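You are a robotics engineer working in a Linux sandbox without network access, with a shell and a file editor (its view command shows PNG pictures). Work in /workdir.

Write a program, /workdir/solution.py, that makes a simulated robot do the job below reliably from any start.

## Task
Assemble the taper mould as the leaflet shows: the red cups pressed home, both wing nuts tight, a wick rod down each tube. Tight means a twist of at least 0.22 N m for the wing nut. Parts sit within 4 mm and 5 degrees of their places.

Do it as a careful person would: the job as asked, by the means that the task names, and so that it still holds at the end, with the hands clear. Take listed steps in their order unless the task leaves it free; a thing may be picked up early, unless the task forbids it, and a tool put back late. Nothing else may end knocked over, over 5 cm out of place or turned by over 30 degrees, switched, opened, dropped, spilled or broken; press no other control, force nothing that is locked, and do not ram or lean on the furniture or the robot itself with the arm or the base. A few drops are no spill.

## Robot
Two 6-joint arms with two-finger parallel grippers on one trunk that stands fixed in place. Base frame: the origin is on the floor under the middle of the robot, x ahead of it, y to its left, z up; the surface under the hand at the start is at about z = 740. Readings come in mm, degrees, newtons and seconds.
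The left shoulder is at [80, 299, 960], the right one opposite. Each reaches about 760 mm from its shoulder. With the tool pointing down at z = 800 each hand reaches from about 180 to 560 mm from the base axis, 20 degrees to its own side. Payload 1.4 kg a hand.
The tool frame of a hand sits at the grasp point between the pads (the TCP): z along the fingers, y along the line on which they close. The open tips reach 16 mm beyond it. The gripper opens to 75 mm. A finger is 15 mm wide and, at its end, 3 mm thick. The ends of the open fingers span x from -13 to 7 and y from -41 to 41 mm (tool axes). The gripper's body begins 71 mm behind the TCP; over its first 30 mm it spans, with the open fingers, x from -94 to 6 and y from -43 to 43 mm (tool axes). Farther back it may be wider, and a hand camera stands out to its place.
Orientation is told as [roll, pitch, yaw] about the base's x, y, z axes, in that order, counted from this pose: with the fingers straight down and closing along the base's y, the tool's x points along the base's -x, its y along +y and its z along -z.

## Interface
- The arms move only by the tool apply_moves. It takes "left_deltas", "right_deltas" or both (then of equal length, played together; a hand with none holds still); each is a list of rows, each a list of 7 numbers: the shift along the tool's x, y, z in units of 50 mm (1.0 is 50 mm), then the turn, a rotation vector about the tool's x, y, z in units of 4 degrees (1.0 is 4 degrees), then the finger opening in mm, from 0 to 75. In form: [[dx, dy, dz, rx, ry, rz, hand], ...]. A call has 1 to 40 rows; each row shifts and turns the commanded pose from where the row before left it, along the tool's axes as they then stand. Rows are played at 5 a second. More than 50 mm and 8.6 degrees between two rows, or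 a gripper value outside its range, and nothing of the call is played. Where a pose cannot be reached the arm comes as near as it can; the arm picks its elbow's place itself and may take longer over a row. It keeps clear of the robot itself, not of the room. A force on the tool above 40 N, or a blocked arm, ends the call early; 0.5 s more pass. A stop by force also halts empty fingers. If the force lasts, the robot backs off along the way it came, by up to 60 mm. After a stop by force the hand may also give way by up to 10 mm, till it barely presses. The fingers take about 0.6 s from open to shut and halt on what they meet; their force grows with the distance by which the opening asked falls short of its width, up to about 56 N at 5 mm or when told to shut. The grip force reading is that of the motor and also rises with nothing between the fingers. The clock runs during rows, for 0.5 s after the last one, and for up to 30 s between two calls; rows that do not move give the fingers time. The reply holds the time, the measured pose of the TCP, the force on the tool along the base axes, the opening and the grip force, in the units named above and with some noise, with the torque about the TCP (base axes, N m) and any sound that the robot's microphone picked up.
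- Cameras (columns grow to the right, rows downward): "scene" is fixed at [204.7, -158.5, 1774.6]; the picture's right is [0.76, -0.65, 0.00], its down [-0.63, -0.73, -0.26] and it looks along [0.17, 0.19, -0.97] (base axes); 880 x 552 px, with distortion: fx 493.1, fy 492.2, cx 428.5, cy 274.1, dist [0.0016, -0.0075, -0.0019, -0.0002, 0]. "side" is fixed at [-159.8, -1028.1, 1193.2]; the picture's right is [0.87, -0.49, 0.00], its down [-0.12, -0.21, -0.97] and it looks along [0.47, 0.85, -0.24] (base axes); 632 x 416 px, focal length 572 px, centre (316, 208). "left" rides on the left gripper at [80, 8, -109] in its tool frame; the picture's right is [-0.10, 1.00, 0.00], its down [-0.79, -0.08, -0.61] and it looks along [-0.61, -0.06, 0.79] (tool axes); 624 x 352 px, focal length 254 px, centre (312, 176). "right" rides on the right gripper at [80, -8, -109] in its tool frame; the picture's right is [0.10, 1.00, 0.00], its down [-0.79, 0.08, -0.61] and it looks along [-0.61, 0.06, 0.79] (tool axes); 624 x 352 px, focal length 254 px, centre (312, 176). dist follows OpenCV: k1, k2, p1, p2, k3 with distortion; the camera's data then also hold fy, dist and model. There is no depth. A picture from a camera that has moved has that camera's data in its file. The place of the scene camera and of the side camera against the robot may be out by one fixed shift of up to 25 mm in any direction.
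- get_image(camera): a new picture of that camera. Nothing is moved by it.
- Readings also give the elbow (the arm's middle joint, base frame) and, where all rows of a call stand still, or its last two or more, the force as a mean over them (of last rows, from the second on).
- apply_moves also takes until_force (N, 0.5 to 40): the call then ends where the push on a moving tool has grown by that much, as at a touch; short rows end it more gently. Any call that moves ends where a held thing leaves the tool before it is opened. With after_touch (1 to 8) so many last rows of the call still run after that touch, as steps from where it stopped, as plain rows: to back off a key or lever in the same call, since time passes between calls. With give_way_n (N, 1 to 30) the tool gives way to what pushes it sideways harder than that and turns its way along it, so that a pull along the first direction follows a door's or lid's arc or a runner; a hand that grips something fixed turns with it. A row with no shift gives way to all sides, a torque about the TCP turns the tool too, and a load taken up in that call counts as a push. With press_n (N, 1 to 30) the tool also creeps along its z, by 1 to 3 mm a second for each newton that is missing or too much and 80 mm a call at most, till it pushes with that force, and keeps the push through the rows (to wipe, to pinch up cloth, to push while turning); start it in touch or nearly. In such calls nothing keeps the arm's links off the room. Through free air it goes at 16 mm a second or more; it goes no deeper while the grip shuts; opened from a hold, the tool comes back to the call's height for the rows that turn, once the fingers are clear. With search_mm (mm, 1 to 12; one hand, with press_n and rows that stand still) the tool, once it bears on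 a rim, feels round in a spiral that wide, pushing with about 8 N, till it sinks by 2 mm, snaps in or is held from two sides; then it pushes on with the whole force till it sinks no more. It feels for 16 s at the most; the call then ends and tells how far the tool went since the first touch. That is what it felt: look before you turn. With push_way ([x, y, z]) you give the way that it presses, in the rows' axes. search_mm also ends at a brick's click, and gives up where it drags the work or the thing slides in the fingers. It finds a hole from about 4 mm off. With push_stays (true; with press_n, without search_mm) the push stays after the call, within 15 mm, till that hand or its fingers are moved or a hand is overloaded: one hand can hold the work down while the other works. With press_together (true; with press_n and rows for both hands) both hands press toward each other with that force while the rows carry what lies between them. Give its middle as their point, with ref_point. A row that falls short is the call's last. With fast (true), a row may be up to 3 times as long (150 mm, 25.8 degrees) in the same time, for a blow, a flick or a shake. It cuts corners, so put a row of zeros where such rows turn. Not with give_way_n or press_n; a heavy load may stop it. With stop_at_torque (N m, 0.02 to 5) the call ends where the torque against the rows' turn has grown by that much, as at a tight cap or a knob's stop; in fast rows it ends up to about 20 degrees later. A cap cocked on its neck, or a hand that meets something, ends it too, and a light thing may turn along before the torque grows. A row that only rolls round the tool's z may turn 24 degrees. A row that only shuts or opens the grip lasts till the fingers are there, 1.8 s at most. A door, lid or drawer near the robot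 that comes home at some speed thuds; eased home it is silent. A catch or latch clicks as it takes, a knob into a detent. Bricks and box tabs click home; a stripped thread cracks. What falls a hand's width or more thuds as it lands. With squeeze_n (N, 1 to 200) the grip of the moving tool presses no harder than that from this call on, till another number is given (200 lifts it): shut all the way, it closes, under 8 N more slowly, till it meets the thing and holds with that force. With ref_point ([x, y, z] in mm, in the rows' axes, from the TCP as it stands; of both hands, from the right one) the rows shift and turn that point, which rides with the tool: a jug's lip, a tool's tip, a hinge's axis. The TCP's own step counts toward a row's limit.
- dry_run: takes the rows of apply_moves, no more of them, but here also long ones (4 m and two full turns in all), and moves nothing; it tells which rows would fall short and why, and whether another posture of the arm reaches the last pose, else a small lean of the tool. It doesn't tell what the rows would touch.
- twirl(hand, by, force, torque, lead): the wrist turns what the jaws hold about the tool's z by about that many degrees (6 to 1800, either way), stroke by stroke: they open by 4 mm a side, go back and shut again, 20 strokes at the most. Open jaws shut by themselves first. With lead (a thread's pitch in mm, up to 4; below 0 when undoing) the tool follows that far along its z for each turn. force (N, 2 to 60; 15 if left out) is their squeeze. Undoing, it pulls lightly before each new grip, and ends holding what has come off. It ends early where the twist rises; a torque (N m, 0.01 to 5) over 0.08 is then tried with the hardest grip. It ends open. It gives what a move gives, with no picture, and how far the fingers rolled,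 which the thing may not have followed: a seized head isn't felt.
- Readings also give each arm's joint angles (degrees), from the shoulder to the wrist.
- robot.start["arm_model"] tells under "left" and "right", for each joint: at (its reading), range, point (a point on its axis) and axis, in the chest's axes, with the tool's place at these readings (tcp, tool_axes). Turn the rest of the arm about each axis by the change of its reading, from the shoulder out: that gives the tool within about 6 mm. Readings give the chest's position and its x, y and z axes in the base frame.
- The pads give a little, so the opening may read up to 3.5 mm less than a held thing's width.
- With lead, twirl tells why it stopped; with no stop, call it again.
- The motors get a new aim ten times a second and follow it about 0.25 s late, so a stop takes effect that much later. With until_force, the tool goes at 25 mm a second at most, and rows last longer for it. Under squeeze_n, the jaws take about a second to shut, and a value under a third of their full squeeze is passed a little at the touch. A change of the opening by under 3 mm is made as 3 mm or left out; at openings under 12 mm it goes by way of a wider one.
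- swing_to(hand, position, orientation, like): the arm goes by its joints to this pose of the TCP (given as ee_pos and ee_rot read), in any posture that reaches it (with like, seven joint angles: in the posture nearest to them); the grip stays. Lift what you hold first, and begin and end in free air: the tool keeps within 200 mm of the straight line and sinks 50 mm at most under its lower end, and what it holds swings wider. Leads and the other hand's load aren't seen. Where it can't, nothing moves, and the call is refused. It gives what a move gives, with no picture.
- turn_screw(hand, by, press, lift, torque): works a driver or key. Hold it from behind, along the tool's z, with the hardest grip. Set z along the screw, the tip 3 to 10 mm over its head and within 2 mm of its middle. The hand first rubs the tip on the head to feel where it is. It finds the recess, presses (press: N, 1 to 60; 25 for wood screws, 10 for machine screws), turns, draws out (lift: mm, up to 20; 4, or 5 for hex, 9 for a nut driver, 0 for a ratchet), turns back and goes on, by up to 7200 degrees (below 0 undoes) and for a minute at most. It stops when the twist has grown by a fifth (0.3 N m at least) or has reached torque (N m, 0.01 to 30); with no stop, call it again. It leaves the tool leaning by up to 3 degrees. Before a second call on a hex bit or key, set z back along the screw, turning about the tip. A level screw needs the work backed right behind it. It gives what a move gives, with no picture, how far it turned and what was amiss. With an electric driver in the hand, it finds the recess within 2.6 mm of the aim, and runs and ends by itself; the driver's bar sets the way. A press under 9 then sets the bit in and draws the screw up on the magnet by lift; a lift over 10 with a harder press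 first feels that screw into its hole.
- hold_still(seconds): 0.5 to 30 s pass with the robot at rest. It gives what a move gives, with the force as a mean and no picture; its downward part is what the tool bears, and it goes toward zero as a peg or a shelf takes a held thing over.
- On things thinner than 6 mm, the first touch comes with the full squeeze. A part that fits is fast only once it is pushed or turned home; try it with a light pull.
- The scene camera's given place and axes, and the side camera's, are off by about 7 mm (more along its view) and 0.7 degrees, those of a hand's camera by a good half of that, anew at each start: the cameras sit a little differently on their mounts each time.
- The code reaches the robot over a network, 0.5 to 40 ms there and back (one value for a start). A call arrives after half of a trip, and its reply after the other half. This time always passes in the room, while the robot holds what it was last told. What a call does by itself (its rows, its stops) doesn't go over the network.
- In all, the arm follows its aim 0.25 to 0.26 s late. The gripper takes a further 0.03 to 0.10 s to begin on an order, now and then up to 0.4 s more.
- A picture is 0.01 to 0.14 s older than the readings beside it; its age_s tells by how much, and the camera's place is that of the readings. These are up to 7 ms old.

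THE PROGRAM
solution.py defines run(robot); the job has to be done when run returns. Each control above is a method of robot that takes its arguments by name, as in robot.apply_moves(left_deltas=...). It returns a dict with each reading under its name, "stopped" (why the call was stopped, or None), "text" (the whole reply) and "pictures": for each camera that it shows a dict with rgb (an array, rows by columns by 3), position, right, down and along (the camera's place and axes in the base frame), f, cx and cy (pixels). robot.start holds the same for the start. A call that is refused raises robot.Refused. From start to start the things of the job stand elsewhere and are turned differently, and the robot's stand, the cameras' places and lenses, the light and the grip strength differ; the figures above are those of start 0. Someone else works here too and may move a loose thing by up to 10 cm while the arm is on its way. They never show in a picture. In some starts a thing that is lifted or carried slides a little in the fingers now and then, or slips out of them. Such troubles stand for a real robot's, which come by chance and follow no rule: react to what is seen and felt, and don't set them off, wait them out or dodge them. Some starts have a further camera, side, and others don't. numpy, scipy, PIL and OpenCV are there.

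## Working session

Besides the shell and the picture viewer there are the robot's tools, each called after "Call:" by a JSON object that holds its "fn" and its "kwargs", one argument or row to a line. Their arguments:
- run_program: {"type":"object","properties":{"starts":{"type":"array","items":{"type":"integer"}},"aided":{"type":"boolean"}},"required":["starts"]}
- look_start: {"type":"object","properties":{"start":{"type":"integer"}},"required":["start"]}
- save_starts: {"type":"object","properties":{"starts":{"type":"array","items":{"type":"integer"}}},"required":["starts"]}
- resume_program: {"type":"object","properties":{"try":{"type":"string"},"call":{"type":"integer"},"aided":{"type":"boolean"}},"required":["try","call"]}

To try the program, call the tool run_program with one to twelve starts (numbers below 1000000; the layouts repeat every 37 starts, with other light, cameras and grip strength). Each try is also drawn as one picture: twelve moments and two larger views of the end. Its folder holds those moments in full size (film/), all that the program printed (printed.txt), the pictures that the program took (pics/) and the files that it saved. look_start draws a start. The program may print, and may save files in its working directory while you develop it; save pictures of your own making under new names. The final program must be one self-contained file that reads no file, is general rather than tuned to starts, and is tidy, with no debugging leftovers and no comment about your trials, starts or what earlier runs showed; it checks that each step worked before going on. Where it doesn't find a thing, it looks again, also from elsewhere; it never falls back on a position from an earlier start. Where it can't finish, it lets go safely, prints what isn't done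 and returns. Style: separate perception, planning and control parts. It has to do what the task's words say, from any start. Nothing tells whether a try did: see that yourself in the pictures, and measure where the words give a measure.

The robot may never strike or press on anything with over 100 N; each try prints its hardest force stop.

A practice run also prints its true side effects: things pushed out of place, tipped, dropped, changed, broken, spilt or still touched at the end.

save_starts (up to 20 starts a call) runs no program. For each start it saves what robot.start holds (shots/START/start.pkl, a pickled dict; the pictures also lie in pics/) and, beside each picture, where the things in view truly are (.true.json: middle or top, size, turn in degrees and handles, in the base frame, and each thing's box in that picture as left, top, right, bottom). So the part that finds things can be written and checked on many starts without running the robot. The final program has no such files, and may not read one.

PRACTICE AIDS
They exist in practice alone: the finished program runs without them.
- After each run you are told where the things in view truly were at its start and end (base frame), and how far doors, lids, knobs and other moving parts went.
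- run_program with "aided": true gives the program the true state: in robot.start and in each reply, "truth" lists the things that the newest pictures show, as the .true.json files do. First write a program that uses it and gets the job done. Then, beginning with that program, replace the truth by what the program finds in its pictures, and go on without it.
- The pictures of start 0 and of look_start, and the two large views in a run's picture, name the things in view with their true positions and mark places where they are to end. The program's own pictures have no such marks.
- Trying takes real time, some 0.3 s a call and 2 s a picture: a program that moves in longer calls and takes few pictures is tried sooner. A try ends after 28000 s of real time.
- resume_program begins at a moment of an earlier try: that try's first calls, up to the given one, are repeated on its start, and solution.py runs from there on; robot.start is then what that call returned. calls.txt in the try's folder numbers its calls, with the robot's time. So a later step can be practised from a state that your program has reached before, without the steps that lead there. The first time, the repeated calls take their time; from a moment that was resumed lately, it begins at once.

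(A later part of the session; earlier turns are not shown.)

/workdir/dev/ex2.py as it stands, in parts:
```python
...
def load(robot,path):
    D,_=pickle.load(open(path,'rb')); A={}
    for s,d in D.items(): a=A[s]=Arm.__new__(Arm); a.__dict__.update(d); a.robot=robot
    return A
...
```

```bash
cd /workdir; cat dev/src/h_clearance.py dev/src/i_plans.py; cat dev/ex2.py; cat dev/build.py dev/ed.py dev/viz.py
```

```text
# ======================================================================================================
# Planning: reach, clearance and routes
# ======================================================================================================

TABLE = corners((-260, -900, 700), (700, 900, TABLE_TOP))
FLOORS = [TABLE, BOARD, BASE, BLOCK] + RESTS
FIXTURES = [RACK] + POSTS + [cylinder(radius, MAT_TOP, top, (x, y), 8) for x, y, radius, top in PEGS]
LEAST_GAP, GOOD_GAP, TRAVEL_GAP = 3.0, 9.0, 14.0
LEAST_BEND = 22 * DEG


class Obstacles:
    """Convex pieces to keep clear of. The fingers may come closer to the floors than to the others."""

    def __init__(self, pieces, floors=FLOORS):
        self.pieces = [(piece.min(0), piece.max(0), (faces(piece) + (0, 0, 0, allowance)).astype(np.float32))
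                       for group, allowance in ((pieces, 0.0), (floors, 2.6)) for piece in group]

    def plus(self, pieces):
        more = Obstacles(pieces, [])
        more.pieces += self.pieces
        return more

    def gaps(self, balls):
        """The least gap, up to a little over the one for travel, for each set of balls (x, y, z, radius)."""
        flat, far = balls.reshape(-1, 4).astype(np.float32), TRAVEL_GAP + 1
        gaps = np.full(len(flat), far, np.float32)
        lows, highs = (np.ascontiguousarray(flat[:, :3].T + sign * (flat[:, 3] + far)) for sign in (-1, 1))
        low_most, high_most = lows.min(1, initial=np.inf), highs.max(1, initial=-np.inf)
        for low, high, planes in self.pieces:
            if (low < high_most).all() and (high > low_most).all():
                near = np.flatnonzero((lows[2] < high[2]) & (lows[1] < high[1]) & (highs[1] > low[1]))
                near = near[(lows[0, near] < high[0]) & (highs[0, near] > low[0])]
                heights = (planes[:, :3] @ flat[near, :3].T + planes[:, 3:]).max(0)
                gaps[near] = np.minimum(gaps[near], heights - flat[near, 3])
        return gaps.reshape(balls.shape[:-1]).min(-1)


def hand_balls():
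    """Balls that fill the shut hand, and for each the side to which it moves as the hand opens."""
    levels, balls = np.array(FINGER_LEVELS[::-1]), []
    for z in (14.7, 10, 4, -3, -11, -21, -33, -47, -62):
        back, radius = np.interp(z, levels[:, 0], levels[:, 1]), np.interp(z, levels[:, 0], levels[:, 2]) / 2
        for x in np.linspace(back + radius, FINGER_FRONT - radius, int((FINGER_FRONT - back) / (2 * radius + 4)) + 2):
            balls += [(x, side * radius, z, radius + 0.02 * (14.7 - z), side) for side in (1, -1)]
    balls += [(x, y, -84, 19, 0) for x in (-80, -56, -32, -8) for y in (-29, 0, 29)]
    balls += [(-44, 0, z, 36, 0) for z in (-115, -145)] + [(x, 0, -117, 12, 0) for x in (5, 25, 45, 65)]
    return np.array(balls + [(87, y, -119, 24, 0) for y in (-6, 6)])


HAND_BALLS = hand_balls()


def arm_balls(model, joints, opening, load=np.zeros((0, 3))):
    """Balls that fill the hand, the wrist and the forearm at these joint readings, with a load's points."""
    points, axes, tool = chain(joints + model.joint_errors(joints, 0.0))
    hand = HAND_BALLS[:, :3] + np.asarray(opening)[..., None, None] / 2 * HAND_BALLS[:, 4:] * EY
    elbow, pitch, lean = points[..., 2, :], points[..., 3, :], points[..., 4, :]
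    links = [lean, lean + 60 * axes[..., 4, :], pitch, 0.75 * pitch + 0.25 * elbow, 0.5 * pitch + 0.5 * elbow]
    centres = np.concatenate([carry(tool, hand), np.stack(links, -2), carry(tool, load)], -2)
    radii = np.r_[HAND_BALLS[:, 3], 40, 40, 42, 36, 36, np.zeros(len(load))]
    return np.concatenate([carry(model.shoulder(), centres), radii[:, None] + 0 * centres[..., :1]], -1)


def strain(joints):
    """A cost for postures near the ends of the arm's reach; infinite beyond them."""
    margin = np.minimum(joints - JOINT_LOW, JOINT_HIGH - joints).min(-1)
    margin = np.minimum(margin - 3 * DEG, joints[..., 2] + np.pi / 2 - LEAST_BEND)
    margin = np.minimum(margin, 70 * DEG - abs(joints[..., 4]))
    return np.where(margin > 0, np.maximum(1 - margin / (12 * DEG), 0) ** 2, np.inf)


def slant(tools):
    return angle_between(axis_of(tools), -EZ)


def raised(joints, heights):
    """The joints with the hand so much higher, or as near to that as the arm gets."""
    tools = shifted(forward(joints), heights[..., None] * EZ)
    for _ in range(3):
        lifted, stretch = inverse(tools)
        lack = np.maximum((UPPER_ARM + FOREARM) * (1 - np.cos(LEAST_BEND / 2)) - stretch, 0)
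        tools = shifted(tools, -1.1 * lack[..., None] * heading(lifted[..., 0]))
    lifted = np.clip(inverse(tools)[0], JOINT_LOW + 2 * DEG, JOINT_HIGH - 2 * DEG)
    lifted[..., 4:] = joints[..., 4:]
    return lifted


def upper_hull(heights):
    """The lowest arch that passes over all these evenly spaced heights."""
    first, last, between = np.ix_(*[np.arange(len(heights))] * 3)
    chords = heights[first] + (heights[last] - heights[first]) * (between - first) / np.maximum(last - first, 1)
    return np.where((first <= between) & (between <= last), chords, 0).max((0, 1))


def route(model, start, goal, opening, load, obstacles):
    """Joint readings that lead from one posture to another in an arch over everything."""
    count = int(np.clip(abs(goal - start).max() / (2.5 * DEG), 3, 48))
    direct, heights = np.linspace(start, goal, count), np.arange(0, 260, 12.0)
    postures = raised(direct[:, None] + 0 * heights[:, None], heights + 0 * direct[:, :1])
    gaps = obstacles.gaps(arm_balls(model, postures, opening, load))
    tight = gaps < np.minimum(TRAVEL_GAP, gaps.max(1, keepdims=True))
    needed = np.where(tight.any(1), heights[np.minimum(len(heights) - np.argmax(tight[:, ::-1], 1), len(heights) - 1)], 0)
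    arch = upper_hull(np.maximum(needed, np.maximum(np.r_[needed[1:], 0], np.r_[0, needed[:-1]])))
    climb, sink = np.arange(0, arch[0], 10), np.arange(0, arch[-1], 10)[::-1]
    return raised(direct[np.r_[0 * climb, np.arange(count), 0 * sink - 1].astype(int)], np.r_[climb, arch, sink])[1:]
# ======================================================================================================
# Planning: grips and moves
# ======================================================================================================


PLACES = {
    CUP: [pose(position=(0, y, BASE_TOP + 15)) for y in SOCKETS],
    TUBE: [pose(position=(0, y, 826.0)) for y in SOCKETS],
    PLATE: [pose(about(EZ, np.pi / 2), (0, 0, POST_TOP + 4))],
    NUT: [pose(position=(0, y, STUD_TOP + 3)) for y in STUDS],
    ROD: [pose(position=(0, y, 874.0)) for y in SOCKETS],
}
ENTRY = {CUP: 15.0, TUBE: 18.0, PLATE: 31.0, NUT: 8.0, ROD: 103.0}  # from where a part is lowered into its place
FINGER_ROOM, RELEASE_ROOM = 8.0, 5.0
REGRIP_COST = 8.0


@dataclass
class Grips:
    """Ways to hold a part: the tool's poses in the part's frame, and how poor each is."""

    tools: np.ndarray
    costs: np.ndarray

    def __getitem__(self, chosen):
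        return Grips(self.tools[chosen], self.costs[chosen])


def make_grips(*families):
    """Each family: the turn about the part's z and x, the points taken and the pads' points, with costs."""
    tools, costs = [], []
    for spin, skew, points, pads in families:
        turned = about(EZ, spin * DEG) @ about(EX, skew * DEG) @ about(EY, np.arange(-180, 180, 7.5) * DEG) @ FINGERS_DOWN
        for *point, point_cost in points:
            for x, z, pad_cost in pads:
                tools.append(pose(turned, point) @ pose(position=(-x, 0, -z)))
                costs += [point_cost + pad_cost + abs(skew) / 10] * len(turned)
    return Grips(np.concatenate(tools), np.array(costs))


TIP_PADS = [(-1, 10, 0), (-0.5, 12, 0.6), (-7, 7.5, 0.3), (-6, 10, 1.0), (2.5, 12.5, 1.2)]
PLATE_POINTS = [(x, 0, 0, (x / 35) ** 2) for x in (-60, -30, 0, 30, 60)]
GRIPS = {
    CUP: make_grips((0, 0, [(0, 0, 5, 0), (0, 0, 9, 0.3)], [(-1, 10, 0.2), (-3, 6, 0), (-1, 12.5, 1.5)])),
    TUBE: make_grips((0, 0, [(0, 0, 25, 0), (0, 0, 8, 0.5)], [(-1, 9, 0.6), (-3, 3, 0), (-1, 12, 1.8)])),
    PLATE: make_grips(*[(0, skew, PLATE_POINTS, [(-1, 9, 0.6), (-4, 1, 0)]) for skew in (0, 14, -14, 22, -22)]),
    NUT: make_grips((0, 0, [(0, 0, 1.2, 0), (0, 0, 3, 0.8)], TIP_PADS[:2]), (90, 0, [(0, 0, 8.8, 1)], TIP_PADS)),
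    ROD: make_grips((0, 0, [(0, 0, 3, 0)], [(-1, 9, 0)]), (90, 0, [(0, 0, 0, 1)], TIP_PADS[:3])),
}


def pinches(part):
    """Grips across a squat part from any side, for one that lies where its own grips don't reach it."""
    yaw, skew, tilt = grid(np.arange(0, 360, 15) * DEG, np.arange(-24, 25, 12) * DEG, np.arange(-48, 49, 16) * DEG)
    rotations = about(EZ, yaw) @ about(EX, skew) @ about(EY, tilt) @ FINGERS_DOWN
    points, closing = carry(part.frame, part.kind.wires), rotations[..., 1]
    spans = closing @ points.T
    ends = [np.exp((sign * spans - (sign * spans).max(1, keepdims=True)) / 0.7) for sign in (1, -1)]
    first, second = (weights @ points / weights.sum(1, keepdims=True) for weights in ends)
    opposed = angle_between(first - second, closing) < 28 * DEG
    middles = np.where(opposed[:, None], (first + second) / 2, part.middle)
    middles += closing * ((spans.max(1) + spans.min(1)) / 2 - (middles * closing).sum(1))[:, None]
    tools = pose(rotations, middles) @ pose(position=(2, 0, -7))
    lifts = np.maximum(points[:, 2].min() + 1.2 - lowest_tip(tools, np.ptp(spans, axis=1) + 2 * FINGER_ROOM), 0)
    return Grips(invert(part.frame) @ shifted(tools, lifts[:, None] * EZ), 4.0 - opposed + (lifts / 4) ** 2)[lifts < 7]


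def lowest_tip(tools, openings):
    """The height of the lowest point of the fingers."""
    side = np.array([(x, 0, z) for z, back, _ in FINGER_LEVELS for x in (back, FINGER_FRONT)])
    return carry(tools, side)[..., 2].min(-1) - abs(tools[..., 2, 1]) * (openings / 2 + 3)


def widths(kind, tools):
    """How wide a part is between the fingers, for poses of the tool in its frame."""
    return np.ptp(tools[..., :3, 1] @ kind.vertices.T, axis=-1)


@dataclass
class Taking:
    """A plan to take a part, with the cost of all that follows from it."""

    cost: float = np.inf
    side: str = None
    part: Part = None
    tool: np.ndarray = None
    grip: np.ndarray = None  # the tool's pose in the part's frame once the fingers have shut

    @property
    def opening(self):
        return widths(self.part.kind, invert(self.part.frame) @ self.tool) + 2 * FINGER_ROOM


@dataclass
class Putting:
    """A plan to put a held part into a place or, without one, down for a new grip."""

    cost: float = np.inf
    goal: np.ndarray = None
    place: int = None


def spins(kind, free=False):
    """The turns about a part's z that make no difference."""
    return pose(about(EZ, np.arange(0, 360, 15 if kind.round or free else 180) * DEG))


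def lift_height(part):
    """How far a part has to be lifted straight up before it can be carried off."""
    if stands(part, ROD):
        return ENTRY[ROD] if abs(part.frame[1, 3]) < BASE[:, 1].max() else RACK[:, 2].max() - MAT_TOP + 7
    return 30.0


def cheapest(plans):
    return min(plans, key=lambda plan: plan.cost)


class Planner:
    """Chooses the arm, the grip and the way of each move."""

    def __init__(self, workspace, models):
        self.workspace, self.models = workspace, models

    def obstacles(self, but=None):
        plates = [part for part in self.workspace.mounted(PLATE).values() if part is not but]
        pieces = [piece for part in self.workspace.parts if part is not but and part not in plates
                  for piece in part.pieces]
        room = [self.workspace.platform + np.sign(PLATFORM - PLATFORM.mean(0)) * 12] + (self.workspace.leaflet or [])
        return Obstacles(pieces + FIXTURES + room, FLOORS + [plate.pieces[0] for plate in plates])

    def rate(self, side, tools, openings, rise, obstacles, costs, keep=3):
        """For a table of tool poses, the cheapest of each column that can be reached from straight above.

        Gives the costs and the rows.
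        """
        model, shape = self.models[side], tools.shape[:2]
        costs = np.where(slant(tools) < 62 * DEG, costs + np.zeros(shape), np.inf)
        live = np.isfinite(costs)
        joints = np.zeros((3, *shape, 6))
        joints[:, live] = model.solve(shifted(tools[live], np.array([0, 0.4, 1])[:, None, None] * rise * EZ))[0]
        costs[live] += strain(joints[0, live]) + 0.5 * strain(joints[2, live]) + 0.2 * joints[0, live, 5] ** 2
        openings = openings + np.zeros(shape)
        checked = ~np.isfinite(costs) | (openings > WIDE_OPEN)
        costs[checked] = np.inf
        for _ in range(4):
            rank = np.argsort(np.argsort(np.where(checked, np.inf, costs), 0), 0)
            due = ~checked & (rank < keep) & (costs < np.where(checked, costs, np.inf).min(0) - 0.2)
            if due.any():
                gaps = obstacles.gaps(arm_balls(model, joints[:, due], openings[due])).min(0)
                crowding = 2 * np.maximum((GOOD_GAP - gaps) / (GOOD_GAP - LEAST_GAP), 0) ** 2
                costs[due] += np.where(gaps > LEAST_GAP, crowding, np.inf)
                checked |= due
        costs[~checked] = np.inf
        return costs.min(0), costs.argmin(0)

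    def takings(self, side, part, grips, obstacles):
        """The cost of taking a part with each grip, and the tool's poses for it.

        The fingers may come askew to the flag of a standing rod; they turn it as they shut.
        """
        kind, frame = part.kind, part.frame
        if kind.round and part.tilt > 3 * DEG:
            frame = pose(about(EZ, np.arctan2(frame[1, 2], frame[0, 2])) @ about(EY, part.tilt), pos(frame))
        turns = spins(kind, free=stands(part, ROD)) if grips is GRIPS[kind] else (invert(frame) @ part.frame)[None]
        tools = (frame @ turns)[:, None] @ grips.tools
        skew = np.arcsin(abs(tools[..., 2, 1]).clip(0, 1))
        costs = grips.costs + (slant(tools) / (45 * DEG)) ** 2 + np.where(skew < 40 * DEG, (skew / (25 * DEG)) ** 2, np.inf)
        if stands(part, ROD):
            askew = abs(turns[:, 1, :1]) * np.where(abs(grips.tools[:, 1, 1]) > 0.5, 1, 10)
            costs = costs + np.where(askew < 0.8, 2 * askew ** 2, np.inf)
        openings = widths(kind, turns[:, None] @ grips.tools) + 2 * FINGER_ROOM
        costs, rows = self.rate(side, tools, openings, lift_height(part), obstacles, costs)
        return costs, tools[rows, np.arange(len(rows))]

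    def fittings(self, side, kind, place, grips, obstacles):
        """The cost of putting a part into its place with each grip, and the part's poses for it."""
        goals = PLACES[kind][place] @ spins(kind, free=kind is NUT)
        tools = goals[:, None] @ grips.tools
        costs = np.where(slant(tools) < 53 * DEG, (slant(tools) / (25 * DEG if kind in (CUP, NUT) else 35 * DEG)) ** 2, np.inf)
        openings = widths(kind, grips.tools) + 2 * RELEASE_ROOM
        costs, rows = self.rate(side, tools, openings, max(ENTRY[kind], 25), obstacles, costs)
        return costs, goals[rows]

    def spots(self, part):
        """Free places on the mat to put a part down at: some that both arms reach, and some handy for each."""
        x, y = grid(np.arange(-120, 141, 15.0), np.arange(-270, 281, 15.0))
        places = np.c_[x, y]
        boxes = bounds(self.workspace.pieces(part) + FIXTURES + [BASE] + RESTS)[..., :2]
        room = norm(np.maximum(boxes[:, 0] - places[:, None], places[:, None] - boxes[:, 1]).clip(0)).min(1)
        room = room - min(part.kind.radius, 25)
        costs = np.where(room > 8, 4 * np.maximum(1 - room / 45, 0) ** 2, np.inf)
        reaches = np.array([norm(places - pos(model.shoulder())[:2]) for model in self.models.values()])
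        chosen = []
        for awkwardness in [reaches.max(0), abs(reaches[0] - 400), abs(reaches[1] - 400)] * 3:
            best = np.argmin(costs + awkwardness / 50)
            if np.isfinite(costs[best]):
                chosen.append(np.r_[places[best], MAT_TOP])
                costs[norm(places - places[best]) < 40] = np.inf
        return chosen

    def rests(self, part):
        """Poses in which a part could wait for a new grip: upright ones first, then lying ones."""
        kind, spots = part.kind, self.spots(part)
        if kind is ROD:
            yield [PLACES[ROD][place] for place in self.free_places(ROD)[:-1]]
        for rotation in [swing(up, EZ) for up in kind.rests] + [rot(part.frame)] * (kind is NUT):
            yaws = np.arange(12) * 150 if rotation[2, 2] < 0.99 else [0] if kind.round else (0, 90, 45, 135)
            frames = [pose(about(EZ, yaw * DEG) @ rotation, spot) for spot in spots for yaw in yaws]
            yield [lowered(kind, shifted(frame, -rot(frame) @ kind.middle)) for frame in frames]

    def settings(self, side, kind, rest, grips, obstacles):
        """The cost of putting a part down with each grip so that it comes to a rest, and its poses for it.

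        A squat part may be let go tipped; it rights itself.
        """
        turns = spins(kind) if axis_of(rest)[2] > 0.9 or kind.round else np.eye(4)[None]
        frames, tips = (rest @ turns)[:, None], np.array([0, 8, 16, 23, 30])[:, None, None] * DEG
        if kind not in (CUP, NUT) or axis_of(rest)[2] < 0.9:
            tips = tips[:1]
        tools = frames @ grips.tools
        rotations = turn(unit(np.cross(axis_of(tools), -EZ)) * np.minimum(tips, slant(tools))[..., None]) @ rot(frames)
        positions = carry(rest, kind.middle) - rotations @ kind.middle
        positions[..., 2] = carry(rest, kind.vertices)[:, 2].min() - (rotations[..., 2, :] @ kind.vertices.T).min(-1)
        goals = pose(rotations, positions).reshape(-1, len(grips.costs), 4, 4)
        tools = goals @ grips.tools
        costs = np.repeat((tips[:, 0] / (17 * DEG)) ** 2, len(turns), 0) + (slant(tools) / (45 * DEG)) ** 2
        openings = widths(kind, grips.tools) + 2 * RELEASE_ROOM
        falls = np.maximum(MAT_TOP + 1.2 - lowest_tip(tools, openings), 0)
        goals, tools = (shifted(frames, falls[..., None] * EZ) for frames in (goals, tools))
        costs = np.where((abs(tools[..., 2, 1]) < 0.6) & (falls < 8), costs + (falls / 2.5) ** 2, np.inf)
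        costs, rows = self.rate(side, tools, openings, lift_height(Part(kind, rest)), obstacles, costs, keep=5)
        return costs, goals[rows, np.arange(len(rows))]

    def free_places(self, kind):
        return [place for place in range(kind.count) if place not in self.workspace.mounted(kind)]

    def finishes(self, side, kind, grips, obstacles):
        """For each grip, the best way straight into a free place. Rods fill the tube farthest from the rack first."""
        options = [(*self.fittings(side, kind, place, grips, obstacles), place)
                   for place in self.free_places(kind)[-1 if kind is ROD else 0:]]
        return [cheapest(Putting(costs[i], goals[i], place) for costs, goals, place in options)
                for i in range(len(grips.costs))]

    def detours(self, side, part, grips, obstacles, finish_costs):
        """For each grip, the best way to put a part down so that either arm can go on from there."""
        kind, best = part.kind, [Putting()] * len(grips.costs)
        rightable = np.where(slant(GRIPS[kind].tools) < 76 * DEG, REGRIP_COST + 4, 2 * REGRIP_COST + 4)
        for rests in self.rests(part):
            found = 0
            for rest in rests:
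                costs, goals = self.settings(side, kind, rest, grips, obstacles)
                if np.isfinite(costs).any():
                    waiting = Part(kind, rest)
                    around = obstacles.plus(waiting.pieces)
                    prospect = min((self.takings(other, waiting, GRIPS[kind], around)[0]
                                    + np.minimum(finish_costs[other], rightable)).min() for other in self.models)
                    prospect = min(prospect, 4 * REGRIP_COST)
                    best = [cheapest([old, Putting(REGRIP_COST + cost + prospect, goal)])
                            for old, cost, goal in zip(best, costs, goals)]
                    found += prospect < rightable.min() + (0 if axis_of(rest)[2] > 0.9 else 3)
                    if found > 2:
                        return best
            if found:
                break
        return best

    def finish_costs(self, kind, obstacles):
        return {side: np.array([putting.cost for putting in self.finishes(side, kind, GRIPS[kind], obstacles)])
                for side in self.models}

    def plan_taking(self, parts, sides=SIDES):
        """The best way to take one of these parts of a kind: for its place if that can be, else for a detour."""
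        kind, obstacles = parts[0].kind, self.obstacles()
        finish_costs, best = self.finish_costs(kind, self.obstacles(but=parts[0])), Taking()
        for regular in (True, False)[:2 if kind in (CUP, NUT) else 1]:
            options = []
            for part in parts:
                grips = GRIPS[kind] if regular else pinches(part)
                options += [(side, part, grips, *self.takings(side, part, grips, obstacles)) for side in sides]
            for side, part, grips, costs, tools in options * regular:
                i = np.argmin(costs + finish_costs[side])
                best = cheapest([best, Taking(costs[i] + finish_costs[side][i], side, part, tools[i], grips.tools[i])])
            for side, part, grips, costs, tools in sorted(options, key=lambda option: option[3].min()):
                if best.cost > REGRIP_COST + costs.min() + 4:
                    chosen = np.argsort(costs)[:min(70, np.isfinite(costs).sum())]
                    detours = self.detours(side, part, grips[chosen], self.obstacles(but=part), finish_costs)
                    best = cheapest([best] + [Taking(costs[i] + detour.cost, side, part, tools[i], grips.tools[i])
                                              for i, detour in zip(chosen, detours)])
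                    if best.cost < 2 * REGRIP_COST + 8:
                        break
            if np.isfinite(best.cost):
                break
        return best

    def plan_putting(self, side, part, grip):
        """The best way on with a part that is held with this pose of the tool in its frame."""
        grips, obstacles = Grips(grip[None], np.zeros(1)), self.obstacles(but=part)
        plans = self.finishes(side, part.kind, grips, obstacles)
        if plans[0].cost > REGRIP_COST + 4:
            plans += self.detours(side, part, grips, obstacles, self.finish_costs(part.kind, obstacles))
        return cheapest(plans)
import sys,pickle,time,json
sys.path.insert(0,'/workdir/dev')
from mould import *
np.set_printoptions(precision=2,suppress=True,linewidth=200)
def orient(arm,p,tilt=0,roll=0,lean=0):
    d=np.array(p,float)-pos(arm.model.shoulder()); az=np.arctan2(d[1],d[0])
    return pose(about(EZ,az)@about(EY,-tilt*DEG)@about(EX,lean*DEG)@about(EZ,roll*DEG)@FINGERS_DOWN,p)
def down(p,yaw=0,tilt=0): return pose(about(EZ,yaw*DEG)@about(EY,-tilt*DEG)@FINGERS_DOWN,p)
def go(arm,T,speed=30,opening=None,line=True,**kw):
    q,st=arm.model.solve(T)
    if st<3 or (q<JOINT_LOW).any() or (q>JOINT_HIGH).any(): raise RuntimeError(f'unreachable {pos(T)} {st} {q/DEG}')
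    path=arm.line(T) if line else np.linspace(arm.joints,q,12)[1:]
    r=arm.follow(path,speed,opening,**kw)
    if r: print('STOP',r,arm.force)
    return r
PARK=np.array([75,-10,0,0,0,0])*DEG
def park(arm): arm.follow(np.linspace(arm.joints,PARK*[SIDES[arm.side],1,1,1,1,1],12)[1:],35)
VIEWS=[]
def look(arm,tag='',**kw):
    v=arm.look(**kw); v.tag=tag; v.side=arm.side; v.width=arm.width; v.joints=arm.joints; v.command=arm.command; VIEWS.append(v); return v
def setup(robot,sides=('left','right'),pr=True):
    rng=np.random.default_rng(0); B=find_board(robot.start['pictures']['scene'],rng)
    A={s:Arm(robot,s,B,rng) for s in SIDES}
    for a in A.values(): a.anchor(); park(a)
    for s in sides:
        a=A[s]; m=SIDES[s]
        for p,t,r in(((-60,260*m,960),0,0),((-20,260*m,960),0,-90*m),((-20,200*m,950),5,80*m),((-40,60*m,950),10,0),((-20,60*m,940),15,-60*m),((-60,0,930),25,50*m),((-40,150*m,920),0,10*m)):
            go(a,orient(a,p,t,r),line=False); c=a.model.camera(a.joints,a.play_sides); v=look(a,'cal')
            if pr: print(s,v.located,v.fit.found,v.fit.sought,round(v.fit.surprise),difference(v.camera,c)[:3])
        park(a)
    return A
def save(A,name='state.pkl'):
    D={s:{k:v for k,v in a.__dict__.items() if k not in('robot','reply')} for s,a in A.items()}
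    pickle.dump((D,VIEWS),open(name,'wb'))
def load(robot,path):
    D,_=pickle.load(open(path,'rb')); A={}
    for s,d in D.items(): a=A[s]=Arm.__new__(Arm); a.__dict__.update(d); a.robot=robot
    return A
def things(robot,name,cam='scene'):
    T=robot.get_image(camera=cam)['truth']; T=T['things'] if isinstance(T,dict) else T
    b=BASEPOS[0]
    return [(np.array(t['centre'])-b,t['yaw'],t['tilt']) for t in T if name in t['name']]
BASEPOS=[None]
def init_truth(robot):
    T=robot.start['truth']; T=T['things'] if isinstance(T,dict) else T
    c=[t for t in T if t['name']=='guide plate'][0]['centre']; BASEPOS[0]=np.array([c[0]-127,c[1],0.]); return BASEPOS[0]
def near(L,p): return min(L,key=lambda t:norm(t[0]-p))
def rep(a,tag,T=None):
    t=a.tool; e='' if T is None else f'err {difference(t,T)[:3]} {difference(t,T)[3:]/DEG}'
    snd=[l for l in a.reply['text'].split('\n') if 'sound' in l or 'click' in l or 'heard' in l]
    print(f"{a.reply['t']:.0f} {tag} tcp {pos(t)} {e} F {a.force} M {a.moment} w {a.width} g {a.grip_force} {a.reply['stopped'] or ''} {snd or ''}",flush=True)
def up(a,h,speed=15,opening=None):
    return go(a,shifted(a.tool,[0,0,h]),speed,opening)
import glob,sys
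def source(upto='z'):
    fs=[f for f in sorted(glob.glob('/workdir/dev/src/*.py')) if f.split('/')[-1][0]<=upto]
    return '\n\n\n'.join(open(f).read().strip('\n') for f in fs)+'\n'
if __name__=='__main__':
    s=source(); open('/workdir/dev/mould.py','w').write(s)
    if 'final' in sys.argv: open('/workdir/solution.py','w').write(s)
    print(s.count('\n'),'lines')
def sub(p,*pairs):
    p=p if '/' in p else '/workdir/dev/src/'+p
    s=open(p).read()
    for a,b in zip(pairs[::2],pairs[1::2]):
        assert s.count(a)>=1,(p,a); s=s.replace(a,b,1)
    open(p,'w').write(s)
def between(p,a,b,new):
    p=p if '/' in p else '/workdir/dev/src/'+p
    s=open(p).read(); i=s.index(a); j=len(s) if b is None else s.index(b,i+1); open(p,'w').write(s[:i]+new+s[j:])
from t14 import *
def crop(v,c,parts=(),R=45,out=170,mask=None,text=''):
    p=v.project(np.array(c,float)); k=out/(2*R*v.scale(np.array(c,float)))
    M=np.array([[k,0,out/2-k*p[0]],[0,k,out/2-k*p[1]]])
    src=v.rgb.copy()
    if mask is not None: src[likeness(v,mask)>0]=(255,255,255)
    src[v.free==0]//=2
    im=cv2.warpAffine(src,M,(out,out),flags=cv2.INTER_CUBIC)
    for part in parts:
        e=part_edges(v,part.kind,part.frame); q=v.project(e[:,0])@M[:,:2].T+M[:,2]
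        for a in q.round().astype(int):
            if (a>=0).all() and (a<out).all(): im[a[1],a[0]]=(0,255,255)
    cv2.putText(im,text,(2,12),0,.4,(255,255,0)); return im
def sheet(ims,n=7,name='/workdir/tmp/a.png'):
    ims=list(ims)
    while len(ims)%n: ims.append(ims[0]*0)
    cv2.imwrite(name,np.vstack([np.hstack(ims[i:i+n]) for i in range(0,len(ims),n)])[...,::-1])
```

View /workdir/start0/pics/000_scene.png

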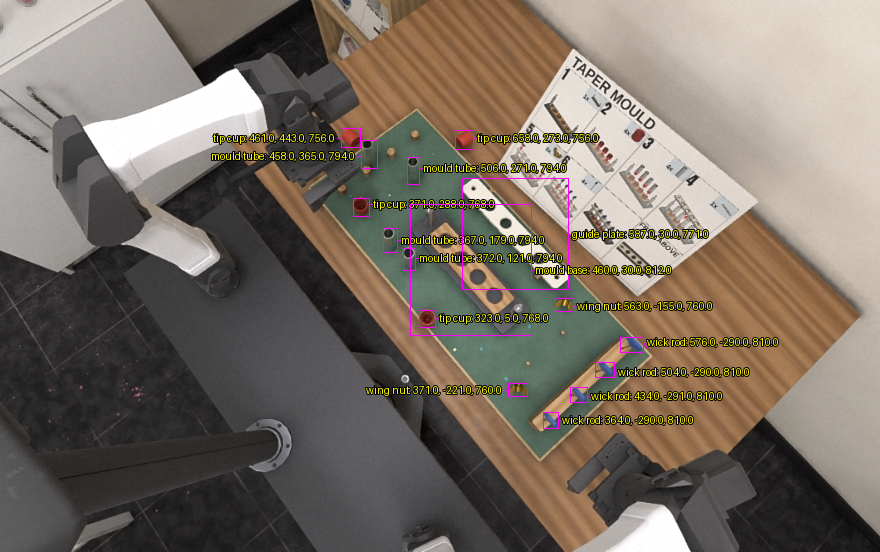

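```bash
cd /workdir; cat solution.py; ls runs runs/010*; cat runs/010*/printed.txt | cut -c1-220 | tail -30; head -5 runs/010*/calls.txt; tail -3 runs/010*/calls.txt
```

```text
import sys
sys.path.insert(0,'/workdir/dev')
from ex2 import *
def pick(robot,a,T,op,h=45,sq=200):
    go(a,shifted(T,[0,0,935-T[2,3]]),opening=op,line=False); look(a,'over'); go(a,shifted(T,[0,0,h]),20); look(a,'hover')
def cuptube(robot):
    A=setup(robot,('left',),False); a=A['left']
    for name,p,sy,zt,op in(('cup',[-97,51,768],78,785,52),('cup',[-134,230,768],26,785,52),('tube',[-133,168,794],78,833,44),('tube',[-144,109,794],26,833,44)):
        for it in range(3):
            p=near(things(robot,name,'scene' if it==0 and 0 else 'left') or [(np.array(p),)],p)[0] if it else np.array(p)
            T=orient(a,[p[0],p[1],zt],0,0); T=T@pose(position=(2,0,0))
            pick(robot,a,T,op); p2=near(things(robot,name,'left'),p)[0]
            if norm(p2-p)<3: break
            print('moved',p,p2); up(a,100)
        go(a,T,10); a.settle(T,tolerance=1.5,tries=2); look(a,'pre'); rep(a,'pre',T); a.rest(1,0); rep(a,'shut',T); G=a.tool
        part=pose(position=p2); inh=invert(G)@part; inh[1,3]=0
        go(a,shifted(T,[0,0,925-zt+(45 if name=='tube' else 0)]),20); rep(a,'lifted'); look(a,'held'); print(near(things(robot,name,'left'),carry(a.tool,pos(inh))),carry(a.tool,pos(inh)))
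        zc=767+15 if name=='cup' else 767+18+41
        P=orient(a,[0,sy,0],0,0); P=shifted(P,np.array([0,sy,zc])-carry(P,pos(inh))); d=13 if name=='cup' else 15
        go(a,shifted(P,[0,0,130]),line=False); go(a,shifted(P,[0,0,d+5]),15); look(a,'above')
        m=a.settle(shifted(P,[0,0,d]),pos(inh)+[0,0,15 if name=='cup' else 41]); rep(a,f'settled {m}',P); look(a,'settled')
        q0=a.command
        for dz in(d-4,d-8,d-12,-4,-10):
            go(a,shifted(P,[0,0,dz]),2) if dz>0 else a.play([a.model.solve(shifted(P,[0,0,z]))[0]+a.bias for z in(dz+3,dz,dz)]); rep(a,f'dz {dz}',P)
        look(a,'in'); print(near(things(robot,name,'left'),[0,sy,zc]))
        for n in((8,15,22,30) if name=='cup' else (8,15)):
            a.rest(8,press_n=n); rep(a,f'press {n}',P); print(near(things(robot,name,'left'),[0,sy,zc]))
        print(a.reply['text'][-600:])
        a.command=a.joints; a.rest(3,op); rep(a,'open',P); look(a,'open'); 
        a.play([a.model.solve(shifted(P,[0,0,z]))[0] for z in(10,25,45,70,100,130)]); rep(a,'left',shifted(P,[0,0,130])); a.anchor(); look(a,'after'); print(near(things(robot,name,'left'),[0,sy,zc]))
        save(A)
def platerod(robot):
    A=setup(robot,('right',),False); a=A['right']
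    T=down([127,0,781],90,0); T=pose(about(EX,12*DEG)@rot(T),pos(T))
    pick(robot,a,T,62); print(things(robot,'plate','right')); go(a,T,10); a.settle(T,tolerance=1.5,tries=2); look(a,'pre'); a.rest(1,0); rep(a,'shut',T)
    inh=invert(a.tool)@pose(position=(127,0,771)); 
    go(a,shifted(T,[0,0,120]),15); rep(a,'lifted'); look(a,'held'); print(things(robot,'plate','right'),pos(a.tool@inh))
    P=pose(position=(0,0,849))@invert(inh); go(a,shifted(P,[0,0,50]),15); go(a,shifted(P,[0,0,33]),8); look(a,'above'); m=a.settle(shifted(P,[0,0,30])); rep(a,f'settled {m}',P); look(a,'settled'); print(things(robot,'plate','right'))
    for dz in(25,20,14,7,0,-5):
        a.shake(a.model.solve(shifted(P,[0,0,dz]))[0],5); rep(a,f'dz {dz}',P)
    look(a,'in'); print(things(robot,'plate','right')); a.rest(3,62); go(a,shifted(P,[0,0,80]),10); look(a,'after'); print(things(robot,'plate','right'))
    for x in(-96,-26):
        for yaw,tilt in((0,0),(60,10),(-60,10),(0,30)):
            go(a,down([x,-320,900],yaw,tilt),opening=50); look(a,'rod')
    T=down([-26,-320,869],0,0); go(a,shifted(T,[0,0,30])); go(a,T,8); a.settle(T,tolerance=1.5,tries=2); look(a,'pre'); print(things(robot,'rod','right')); a.rest(1,0); rep(a,'shut',T); go(a,shifted(T,[0,0,70]),8); rep(a,'lifted'); look(a,'held'); print(things(robot,'rod','right'))
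    save(A)
def nuts(robot):
    A=setup(robot,('right',),False); a=A['right']
    for p,yaw,tilt in things(robot,'nut','scene'):
        for r,t in((0,0),(-100,0),(100,0),(-50,15),(50,15),(0,30)):
            p=near(things(robot,'nut','right') or [(p,)],p)[0] if r else p
            T=orient(a,p,t,r); T=T@pose(position=(-20,0,-55))
            if (np.concatenate(hand_pieces(75)+camera_pieces(a.model.seat()))@rot(T).T+pos(T))[:,2].min()<780: continue
            go(a,shifted(T,[0,0,110]),line=False); go(a,T,20); v=look(a,'nut'); v.truth=things(robot,'nut','right'); up(a,110,25)
    save(A)
def run(robot):
    b=init_truth(robot)
    {(460,30):cuptube,(410,30):platerod,(410,-70):nuts}[int(b[0]),int(b[1])](robot)
runs:
003_start0
004_start0
004_start1
004_start2
004_start3
005_start0
006_start0
007_start1
008_start10
009_start10
010_start10
010_start21
010_start25

runs/010_start10:
calls.txt
film
film.png
pics
printed.txt
solution.py
state.pkl

runs/010_start21:
calls.txt
film
film.png
pics
printed.txt
solution.py

runs/010_start25:
calls.txt
film
film.png
pics
printed.txt
solution.py
state.pkl
  File "solution.py", line 58, in run
    {(460,30):cuptube,(410,30):platerod,(410,-70):nuts}[int(b[0]),int(b[1])](robot)
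    ~~~~~~~~~~~~~~~~~~~~~~~~~~~~~~~~~~~~~~~~~~~~~~~~~~~~~~~~~~~~~~~~~~~~~~~~^^^^^^^
  File "solution.py", line 20, in cuptube
    go(a,shifted(P,[0,0,130]),line=False); go(a,shifted(P,[0,0,d+5]),15); look(a,'above')
    ~~^^^^^^^^^^^^^^^^^^^^^^^^^^^^^^^^^^^
  File "/workdir/dev/ex2.py", line 11, in go
    if st<3 or (q<JOINT_LOW).any() or (q>JOINT_HIGH).any(): raise RuntimeError(f'unreachable {pos(T)} {st} {q/DEG}')
                                                            ^^^^^^^^^^^^^^^^^^^^^^^^^^^^^^^^^^^^^^^^^^^^^^^^^^^^^^^^
RuntimeError: unreachable [ -0.49  26.31 929.35] -9.770676881336954 [-32.44  66.41 -90.54  21.32   0.2   -0.93]
Traceback (most recent call last):
  File "solution.py", line 58, in run
    {(460,30):cuptube,(410,30):platerod,(410,-70):nuts}[int(b[0]),int(b[1])](robot)
    ~~~~~~~~~~~~~~~~~~~~~~~~~~~~~~~~~~~~~~~~~~~~~~~~~~~~~~~~~~~~~~~~~~~~~~~~^^^^^^^
  File "solution.py", line 35, in platerod
    pick(robot,a,T,62); print(things(robot,'plate','right')); go(a,T,10); a.settle(T,tolerance=1.5,tries=2); look(a,'pre'); a.rest(1,0); rep(a,'shut',T)
    ~~~~^^^^^^^^^^^^^^
  File "solution.py", line 5, in pick
    go(a,shifted(T,[0,0,935-T[2,3]]),opening=op,line=False); look(a,'over'); go(a,shifted(T,[0,0,h]),20); look(a,'hover')
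    ~~^^^^^^^^^^^^^^^^^^^^^^^^^^^^^^^^^^^^^^^^^^^^^^^^^^^^^
  File "/workdir/dev/ex2.py", line 11, in go
    if st<3 or (q<JOINT_LOW).any() or (q>JOINT_HIGH).any(): raise RuntimeError(f'unreachable {pos(T)} {st} {q/DEG}')
                                                            ^^^^^^^^^^^^^^^^^^^^^^^^^^^^^^^^^^^^^^^^^^^^^^^^^^^^^^^^
RuntimeError: unreachable [127.   0. 935.] -78.45594376610313 [ 34.5   67.96 -89.83  13.85  12.83  53.89]
STOP stopped in row 8 (right hand): the force on the tool passed its limit at 40 N (the readings are from after the stop); the commanded pose is now the measured one [ 0.1 -0.6 -0.5]
==> runs/010_start10/calls.txt <==
1 1.1 s swing_to
2 4.4 s apply_moves
3 5.1 s swing_to
4 8.1 s apply_moves
5 11.8 s apply_moves

==> runs/010_start21/calls.txt <==
1 1.1 s swing_to
2 4.0 s apply_moves
3 4.8 s swing_to
4 9.1 s apply_moves
5 12.9 s apply_moves

==> runs/010_start25/calls.txt <==
1 1.1 s swing_to
2 4.8 s apply_moves
3 5.5 s swing_to
4 9.5 s apply_moves
5 12.8 s apply_movestail: option used in invalid context -- 3
```

```bash
cd /workdir; cat dev/t17.py; sed -n 1,40p dev/t14.py; ls dev; python3 -c "
import json;print(json.dumps(json.load(open('shots/10/pics/000_scene.true.json')))[:1200])"
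```

```text
"""planner on true layouts"""
from t14 import *
def true_parts(s,rng):
    P=[]
    for t in truth(s):
        k=kind_of(t); c=t['c']
        if k is None: continue
        if k is ROD: f=racked_rod(c[0])
        elif k is PLATE: f=resting_plate()
        elif k is NUT:
            R=about(EZ,t['yaw']*DEG)@about(EX,t['tilt']*DEG)
            if t['tilt'] in(95,153,154): R=R@about(EZ,22*DEG)
            f=lowered(k,pose(R,c-R@[0,0,5]))
        elif t['tilt']<5: f=pose(position=c)
        else:
            out=np.array([np.sign(c[0]),0,0.]) if abs(c[1])<385 and abs(c[0])>160 else EY
            if k is TUBE: f=pose(swing(EZ,out),c)
            else: f=pose(turn(np.cross(EZ,out)*t['tilt']*DEG),c)
        P.append(Part(k,f))
    return P
def world(s):
    rng=np.random.default_rng(0); v=SV[s][1]; W=Workspace(v.B,rng); W.prepare(prep(v),'scene'); W.parts=true_parts(s,rng)
    M={a:ArmModel(sh,pose(position=(80,0,-109))) for a,sh in zip(SIDES,v.arms)}
    return W,Planner(W,M)
SV=pickle.load(open('/workdir/tmp/sv.pkl','rb'))
if __name__=='__main__':
  kinds=[k for k in(CUP,TUBE,PLATE,NUT,ROD)]
  for s in map(int,sys.argv[1:]):
    W,P=world(s); t0=time.time(); o=f'{s} {base_of(s)[:2].astype(int)}'
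    for k in kinds:
        o+=' '+k.name.split()[-1][0].upper()+':'; n=0
        while W.loose(k) and n<10:
            n+=1; tk=P.plan_taking(W.loose(k))
            if not np.isfinite(tk.cost):
                o+=' FAIL'+str([(p.middle[:2].astype(int).tolist(),round(p.tilt/DEG)) for p in W.loose(k)])
                for p,i in zip(W.loose(k),P.free_places(k)): p.frame=PLACES[k][i]; p.place=i
                break
            pt=P.plan_putting(tk.side,tk.part,tk.grip)
            if not np.isfinite(pt.cost): o+=' NOPUT'; break
            o+=f" {tk.side[0]}{slant(tk.tool)/DEG:.0f}>{slant(pt.goal@tk.grip)/DEG:.0f}"
            if k is PLATE: o+=f' sk{np.arcsin(abs(tk.tool[2,1]))/DEG:.0f} off{abs(pos(tk.tool@pose(position=(-4,0,1)))[1]):.0f}'
            if pt.place is None:
                o+='s' ; tk.part.frame=pt.goal if k is ROD else lowered(k,levelled(k,pt.goal))
                if tk.part.tilt>.1: o+='L'
            else: tk.part.frame,tk.part.place=pt.goal,pt.place
    print(o,f'{time.time()-t0:.0f}s',flush=True)
import sys,time; sys.path.insert(0,'/workdir/dev')
from data import *
np.set_printoptions(precision=1,suppress=True,linewidth=200)
NAME={'cup':CUP,'tube':TUBE,'nut':NUT,'rod':ROD,'plate':PLATE}
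def kind_of(t): return next((k for n,k in NAME.items() if n in t['name']),None)
def centre(p):
    V=p.kind.vertices; return carry(p.frame,(V.min(0)+V.max(0))/2)
def compare(W,T,views=None,tol=12):
    left=list(W.parts); out=[]; errs=[]
    for t in T:
        k=kind_of(t)
        if not k: continue
        c=[p for p in left if p.kind is k and norm(centre(p)-t['c'])<tol]
        if c:
            p=c[0]; left.remove(p); errs.append((k.name,centre(p)-t['c'],p.tilt/DEG,t['tilt'],p))
        elif views is None or any(v.shows(t['c']+(41*EZ if k is TUBE and t['tilt']<5 else 45*EZ if k is ROD else 0)) for v in views): out.append(f"miss {k.name}{t['c'].astype(int)}/{t['tilt']}")
    out+=[f"false {p.kind.name}{centre(p).astype(int)}/{p.tilt/DEG:.0f} q{evidence(p.views[0],p,W.screens(p))[1]:.2f}" for p in left]
    return out,errs
def prep(v):
    v.mat_colour,v.likenesses=None,{}
    for sh,q in zip(getattr(v,'arms',[]),getattr(v,'q',[])):
        pts,_,tool=chain(q); v.hide(link_pieces(sh,pts)+[carry(sh@tool,p) for p in hand_pieces(75)+camera_pieces(pose(position=(80,0,-109)))],4)
    return v
if __name__=='__main__':
    SV=pickle.load(open('/workdir/tmp/sv.pkl','rb')); E=[]
    for s,v in SV:
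        t0=time.time(); W=Workspace(SV[s][1].B,np.random.default_rng(0)); W.prepare(prep(v),'scene'); W.take_in(v)
        out,errs=compare(W,truth(s),[v]); E+=errs
        print(s,f'{time.time()-t0:.1f}s',W.leaflet[0][[0,2]].mean(0)[:2] if W.leaflet else None,*out)
    for k in KINDS:
        e=np.array([x[1] for x in E if x[0]==k.name]); print(k.name,len(e),e.mean(0),e.std(0),abs(e).max(0),'tilt bad',sum(abs(x[2]-x[3])>25 for x in E if x[0]==k.name))
__pycache__
build.py
d.py
data.py
ed.py
ex.py
ex2.py
kin0.py
mould.py
plot.py
rect.py
src
t1.py
t10.py
t11.py
t12.py
t13.py
t14.py
t15.py
t16.py
t17.py
t2.py
t3.py
t4.py
t5.py
t6.py
t7.py
t8.py
t9.py
vis0.py
viz.py
{"time_s": 0.0, "things": [{"name": "mould tube", "centre": [316.0, 139.0, 794.0], "size": [24.0, 24.0, 82.0], "yaw": -107.0, "tilt": 0, "foot_top_z": [753.0, 835.0], "box": [399, 315, 412, 328]}, {"name": "wick rod", "centre": [364.0, -289.0, 810.0], "size": [30.0, 6.0, 114.0], "yaw": -90.0, "tilt": 1, "foot_top_z": [753.0, 867.0], "box": [531, 140, 545, 159]}, {"name": "mould tube", "centre": [420.0, 390.0, 794.0], "size": [24.0, 24.0, 82.0], "yaw": 165.0, "tilt": 0, "foot_top_z": [753.0, 835.0], "box": [266, 370, 290, 385]}, {"name": "wick rod", "centre": [434.0, -290.0, 810.0], "size": [30.0, 6.0, 114.0], "yaw": -90.0, "tilt": 1, "foot_top_z": [753.0, 867.0], "box": [506, 116, 519, 136]}, {"name": "mould tube", "centre": [327.0, 198.0, 794.0], "size": [24.0, 24.0, 82.0], "yaw": -40.0, "tilt": 0, "foot_top_z": [753.0, 835.0], "box": [373, 333, 389, 345]}, {"name": "wick rod", "centre": [504.0, -290.0, 810.0], "size": [30.0, 6.0, 114.0], "yaw": -90.0, "tilt": 1, "foot_top_z": [753.0, 867.0], "box": [480, 94, 493, 115]}, {"name": "mould tube", "centre": [467.0, 391.0, 794.0], "size": [24.0, 24.0, 82.0], "yaw":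 -138.0, "tilt": 0, "foot_top_z": [753.0, 835.0], "box": [248, 354, 274,
```

```bash
cd /workdir; cut -c1-200 runs/010_start10/printed.txt | head -48; python3 - <<'E'
import json
for t in json.load(open('shots/10/pics/000_scene.true.json'))['things']:
    if 'base' in t['name'] or 'plate' in t['name']: print(t)
E
```

```text
54 pre tcp [-98.08  52.86 784.81] err [ 0.52  0.66 -0.19] [-0.07 -0.09  0.25] F [ 0.3  0.5 -0.1] M [-0.01  0.01  0.  ] w 52.0 g 0.1  
55 shut tcp [-98.08  51.86 785.58] err [ 0.51 -0.35  0.58] [-0.2  -0.06  0.2 ] F [0.2 0.1 0.9] M [ 0.01 -0.02  0.04] w 19.8 g 56.0  
57 lifted tcp [-97.63  53.62 923.7 ]  F [ 0.4 -0.5 -1.1] M [-0.01  0.    0.03] w 19.8 g 56.5  
(array([-97.,  51., 906.]), -10.0, 0) [-96.65  52.67 906.1 ]
71 settled [ 0.02  1.95 -1.19] tcp [ -1.07  80.4  811.39] err [ 0.12  1.81 11.81] [0.23 0.18 0.23] F [0.4 0.7 0.4] M [-0.03  0.    0.01] w 19.8 g 55.5  
73 dz 9 tcp [ -2.25  78.47 809.3 ] err [-1.06 -0.12  9.72] [0.07 0.12 0.04] F [-0.3 -0.5 -0.3] M [ 0.   -0.01  0.  ] w 19.8 g 55.9  
74 dz 5 tcp [ -1.22  79.75 805.  ] err [-0.03  1.16  5.42] [-0.07 -0.15  0.04] F [ 0.2 -0.7  0.2] M [0.02 0.02 0.02] w 29.4 g 56.5  
76 dz 1 tcp [ -0.75  78.27 801.85] err [ 0.44 -0.32  2.27] [-0.06  0.02 -0.1 ] F [-1.3  0.4 -0.8] M [-0.01  0.01  0.03] w 30.9 g 56.1  
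77 dz -4 tcp [ -0.82  78.39 801.16] err [ 0.37 -0.2   1.58] [-0.05  0.01 -0.04] F [-1.8 -0.5 -0.3] M [-0.01  0.04  0.04] w 30.9 g 56.2  
78 dz -10 tcp [ -0.44  78.62 800.35] err [0.75 0.03 0.77] [-0.08 -0.05 -0.02] F [ 1.  -1.6  2.2] M [-0.03 -0.04  0.03] w 30.9 g 56.2  
(array([  0.,  78., 783.]), 1.0, 0)
80 press 8 tcp [ -0.37  78.33 799.49] err [ 0.82 -0.26 -0.09] [-0.1  -0.09 -0.04] F [0.5 0.3 7.1] M [ 0.01  0.01 -0.02] w 30.9 g 56.5  
(array([  0.,  78., 783.]), 1.0, 0)
83 press 15 tcp [ -0.25  78.7  797.93] err [ 0.94  0.11 -1.66] [-0.1  -0.04  0.07] F [ 0.1 -0.7 13.8] M [-0.01  0.01  0.02] w 30.9 g 56.2  
(array([  0.,  78., 783.]), 1.0, 0)
85 press 22 tcp [ -0.44  77.87 796.5 ] err [ 0.75 -0.72 -3.08] [-0.1  -0.05 -0.07] F [-3.   1.4 19.7] M [-0.02  0.04 -0.04] w 30.9 g 56.0  
(array([  0.,  78., 783.]), 1.0, 0)
87 press 30 tcp [  0.03  79.49 792.97] err [ 1.22  0.9  -6.62] [0.17 0.57 0.13] F [-6.   3.1 26.9] M [-0.24 -0.2   0.03] w 30.9 g 56.5  ['heard: snap']
(array([  0.,  78., 782.]), 1.0, 0)
int angles: [26.6, 55.5, 0.0, 65.0, 57.1, 90.2, -0.9]
left_elbow: [273.0, 193.9, 1109.0]
right_ee_pos: [117.0, -512.1, 1018.8]
right_ee_rot: [0.2, -10.4, -75.5]
right_wrist_force: [0.5, 0.3, -0.1]
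right_mean force: [0.23, -0.35, 0.17]
right_moment: [0.01, 0.02, 0.04]
right_gripper_width: 75.0
right_finger_force: 0.0
right_joint angles: [-75.1, -10.6, 0.0, 104.4, 75.8, 89.9, 0.4]
right_elbow: [53.0, -272.2, 1219.8]
left joints allow a turn about the tool's z of: [120.0, -120.0]
chest position: [-0.4, -0.1, 960.1]
chest axes: [[1.0, 0.0, 0.0005], [0.0, 1.0, 0.0], [-0.0005, 0.0, 1.0]]
heard: snap
88 open tcp [  1.13  76.98 792.39] err [ 2.32 -1.61 -7.19] [0.11 0.29 0.  ] F [-0.8 -0.2  0.2] M [-0.01 -0.02  0.01] w 41.0 g 0.0 stopped in row 1 (left hand): the force on the tool passed its limit a
90 left tcp [  0.83  77.66 923.25] err [ 2.02 -0.93 -6.33] [-0.65 -1.07  0.16] F [-2.2  1.3 -0.3] M [-0.03 -0.06  0.03] w 51.9 g 0.0  
(array([  0.,  78., 782.]), 1.0, 0)
100 pre tcp [-136.23  229.73  784.47] err [-0.26 -0.59 -0.53] [ 0.05  0.31 -0.04] F [-0.8  1.  -0.6] M [ 0.01 -0.01  0.02] w 51.9 g 0.1  
101 shut tcp [-134.59  229.99  785.35] err [ 1.39 -0.33  0.35] [ 0.28 -0.03 -0.07] F [-0.7 -1.   0.7] M [-0.02 -0.01 -0.02] w 19.8 g 54.6  
104 lifted tcp [-134.52  230.05  925.75]  F [ 0.   0.7 -0.2] M [ 0.02 -0.03  0.02] w 19.8 g 54.8  
(array([-132.,  229.,  908.]), -70.0, 1) [-133.83  229.94  908.37]
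Traceback (most recent call last):
  File "solution.py", line 58, in run
    {(460,30):cuptube,(410,30):platerod,(410,-70):nuts}[int(b[0]),int(b[1])](robot)
{'name': 'guide plate', 'centre': [587.0, 30.0, 771.0], 'size': [300.0, 44.0, 8.0], 'yaw': -90.0, 'tilt': 0, 'foot_top_z': [767.0, 775.0], 'box': [293, 142, 405, 252]}
{'name': 'mould base', 'centre': [460.0, 30.0, 812.0], 'size': [300.0, 80.0, 118.0], 'yaw': -90.0, 'tilt': 0, 'foot_top_z': [753.0, 871.0], 'box': [330, 176, 456, 297]}
```

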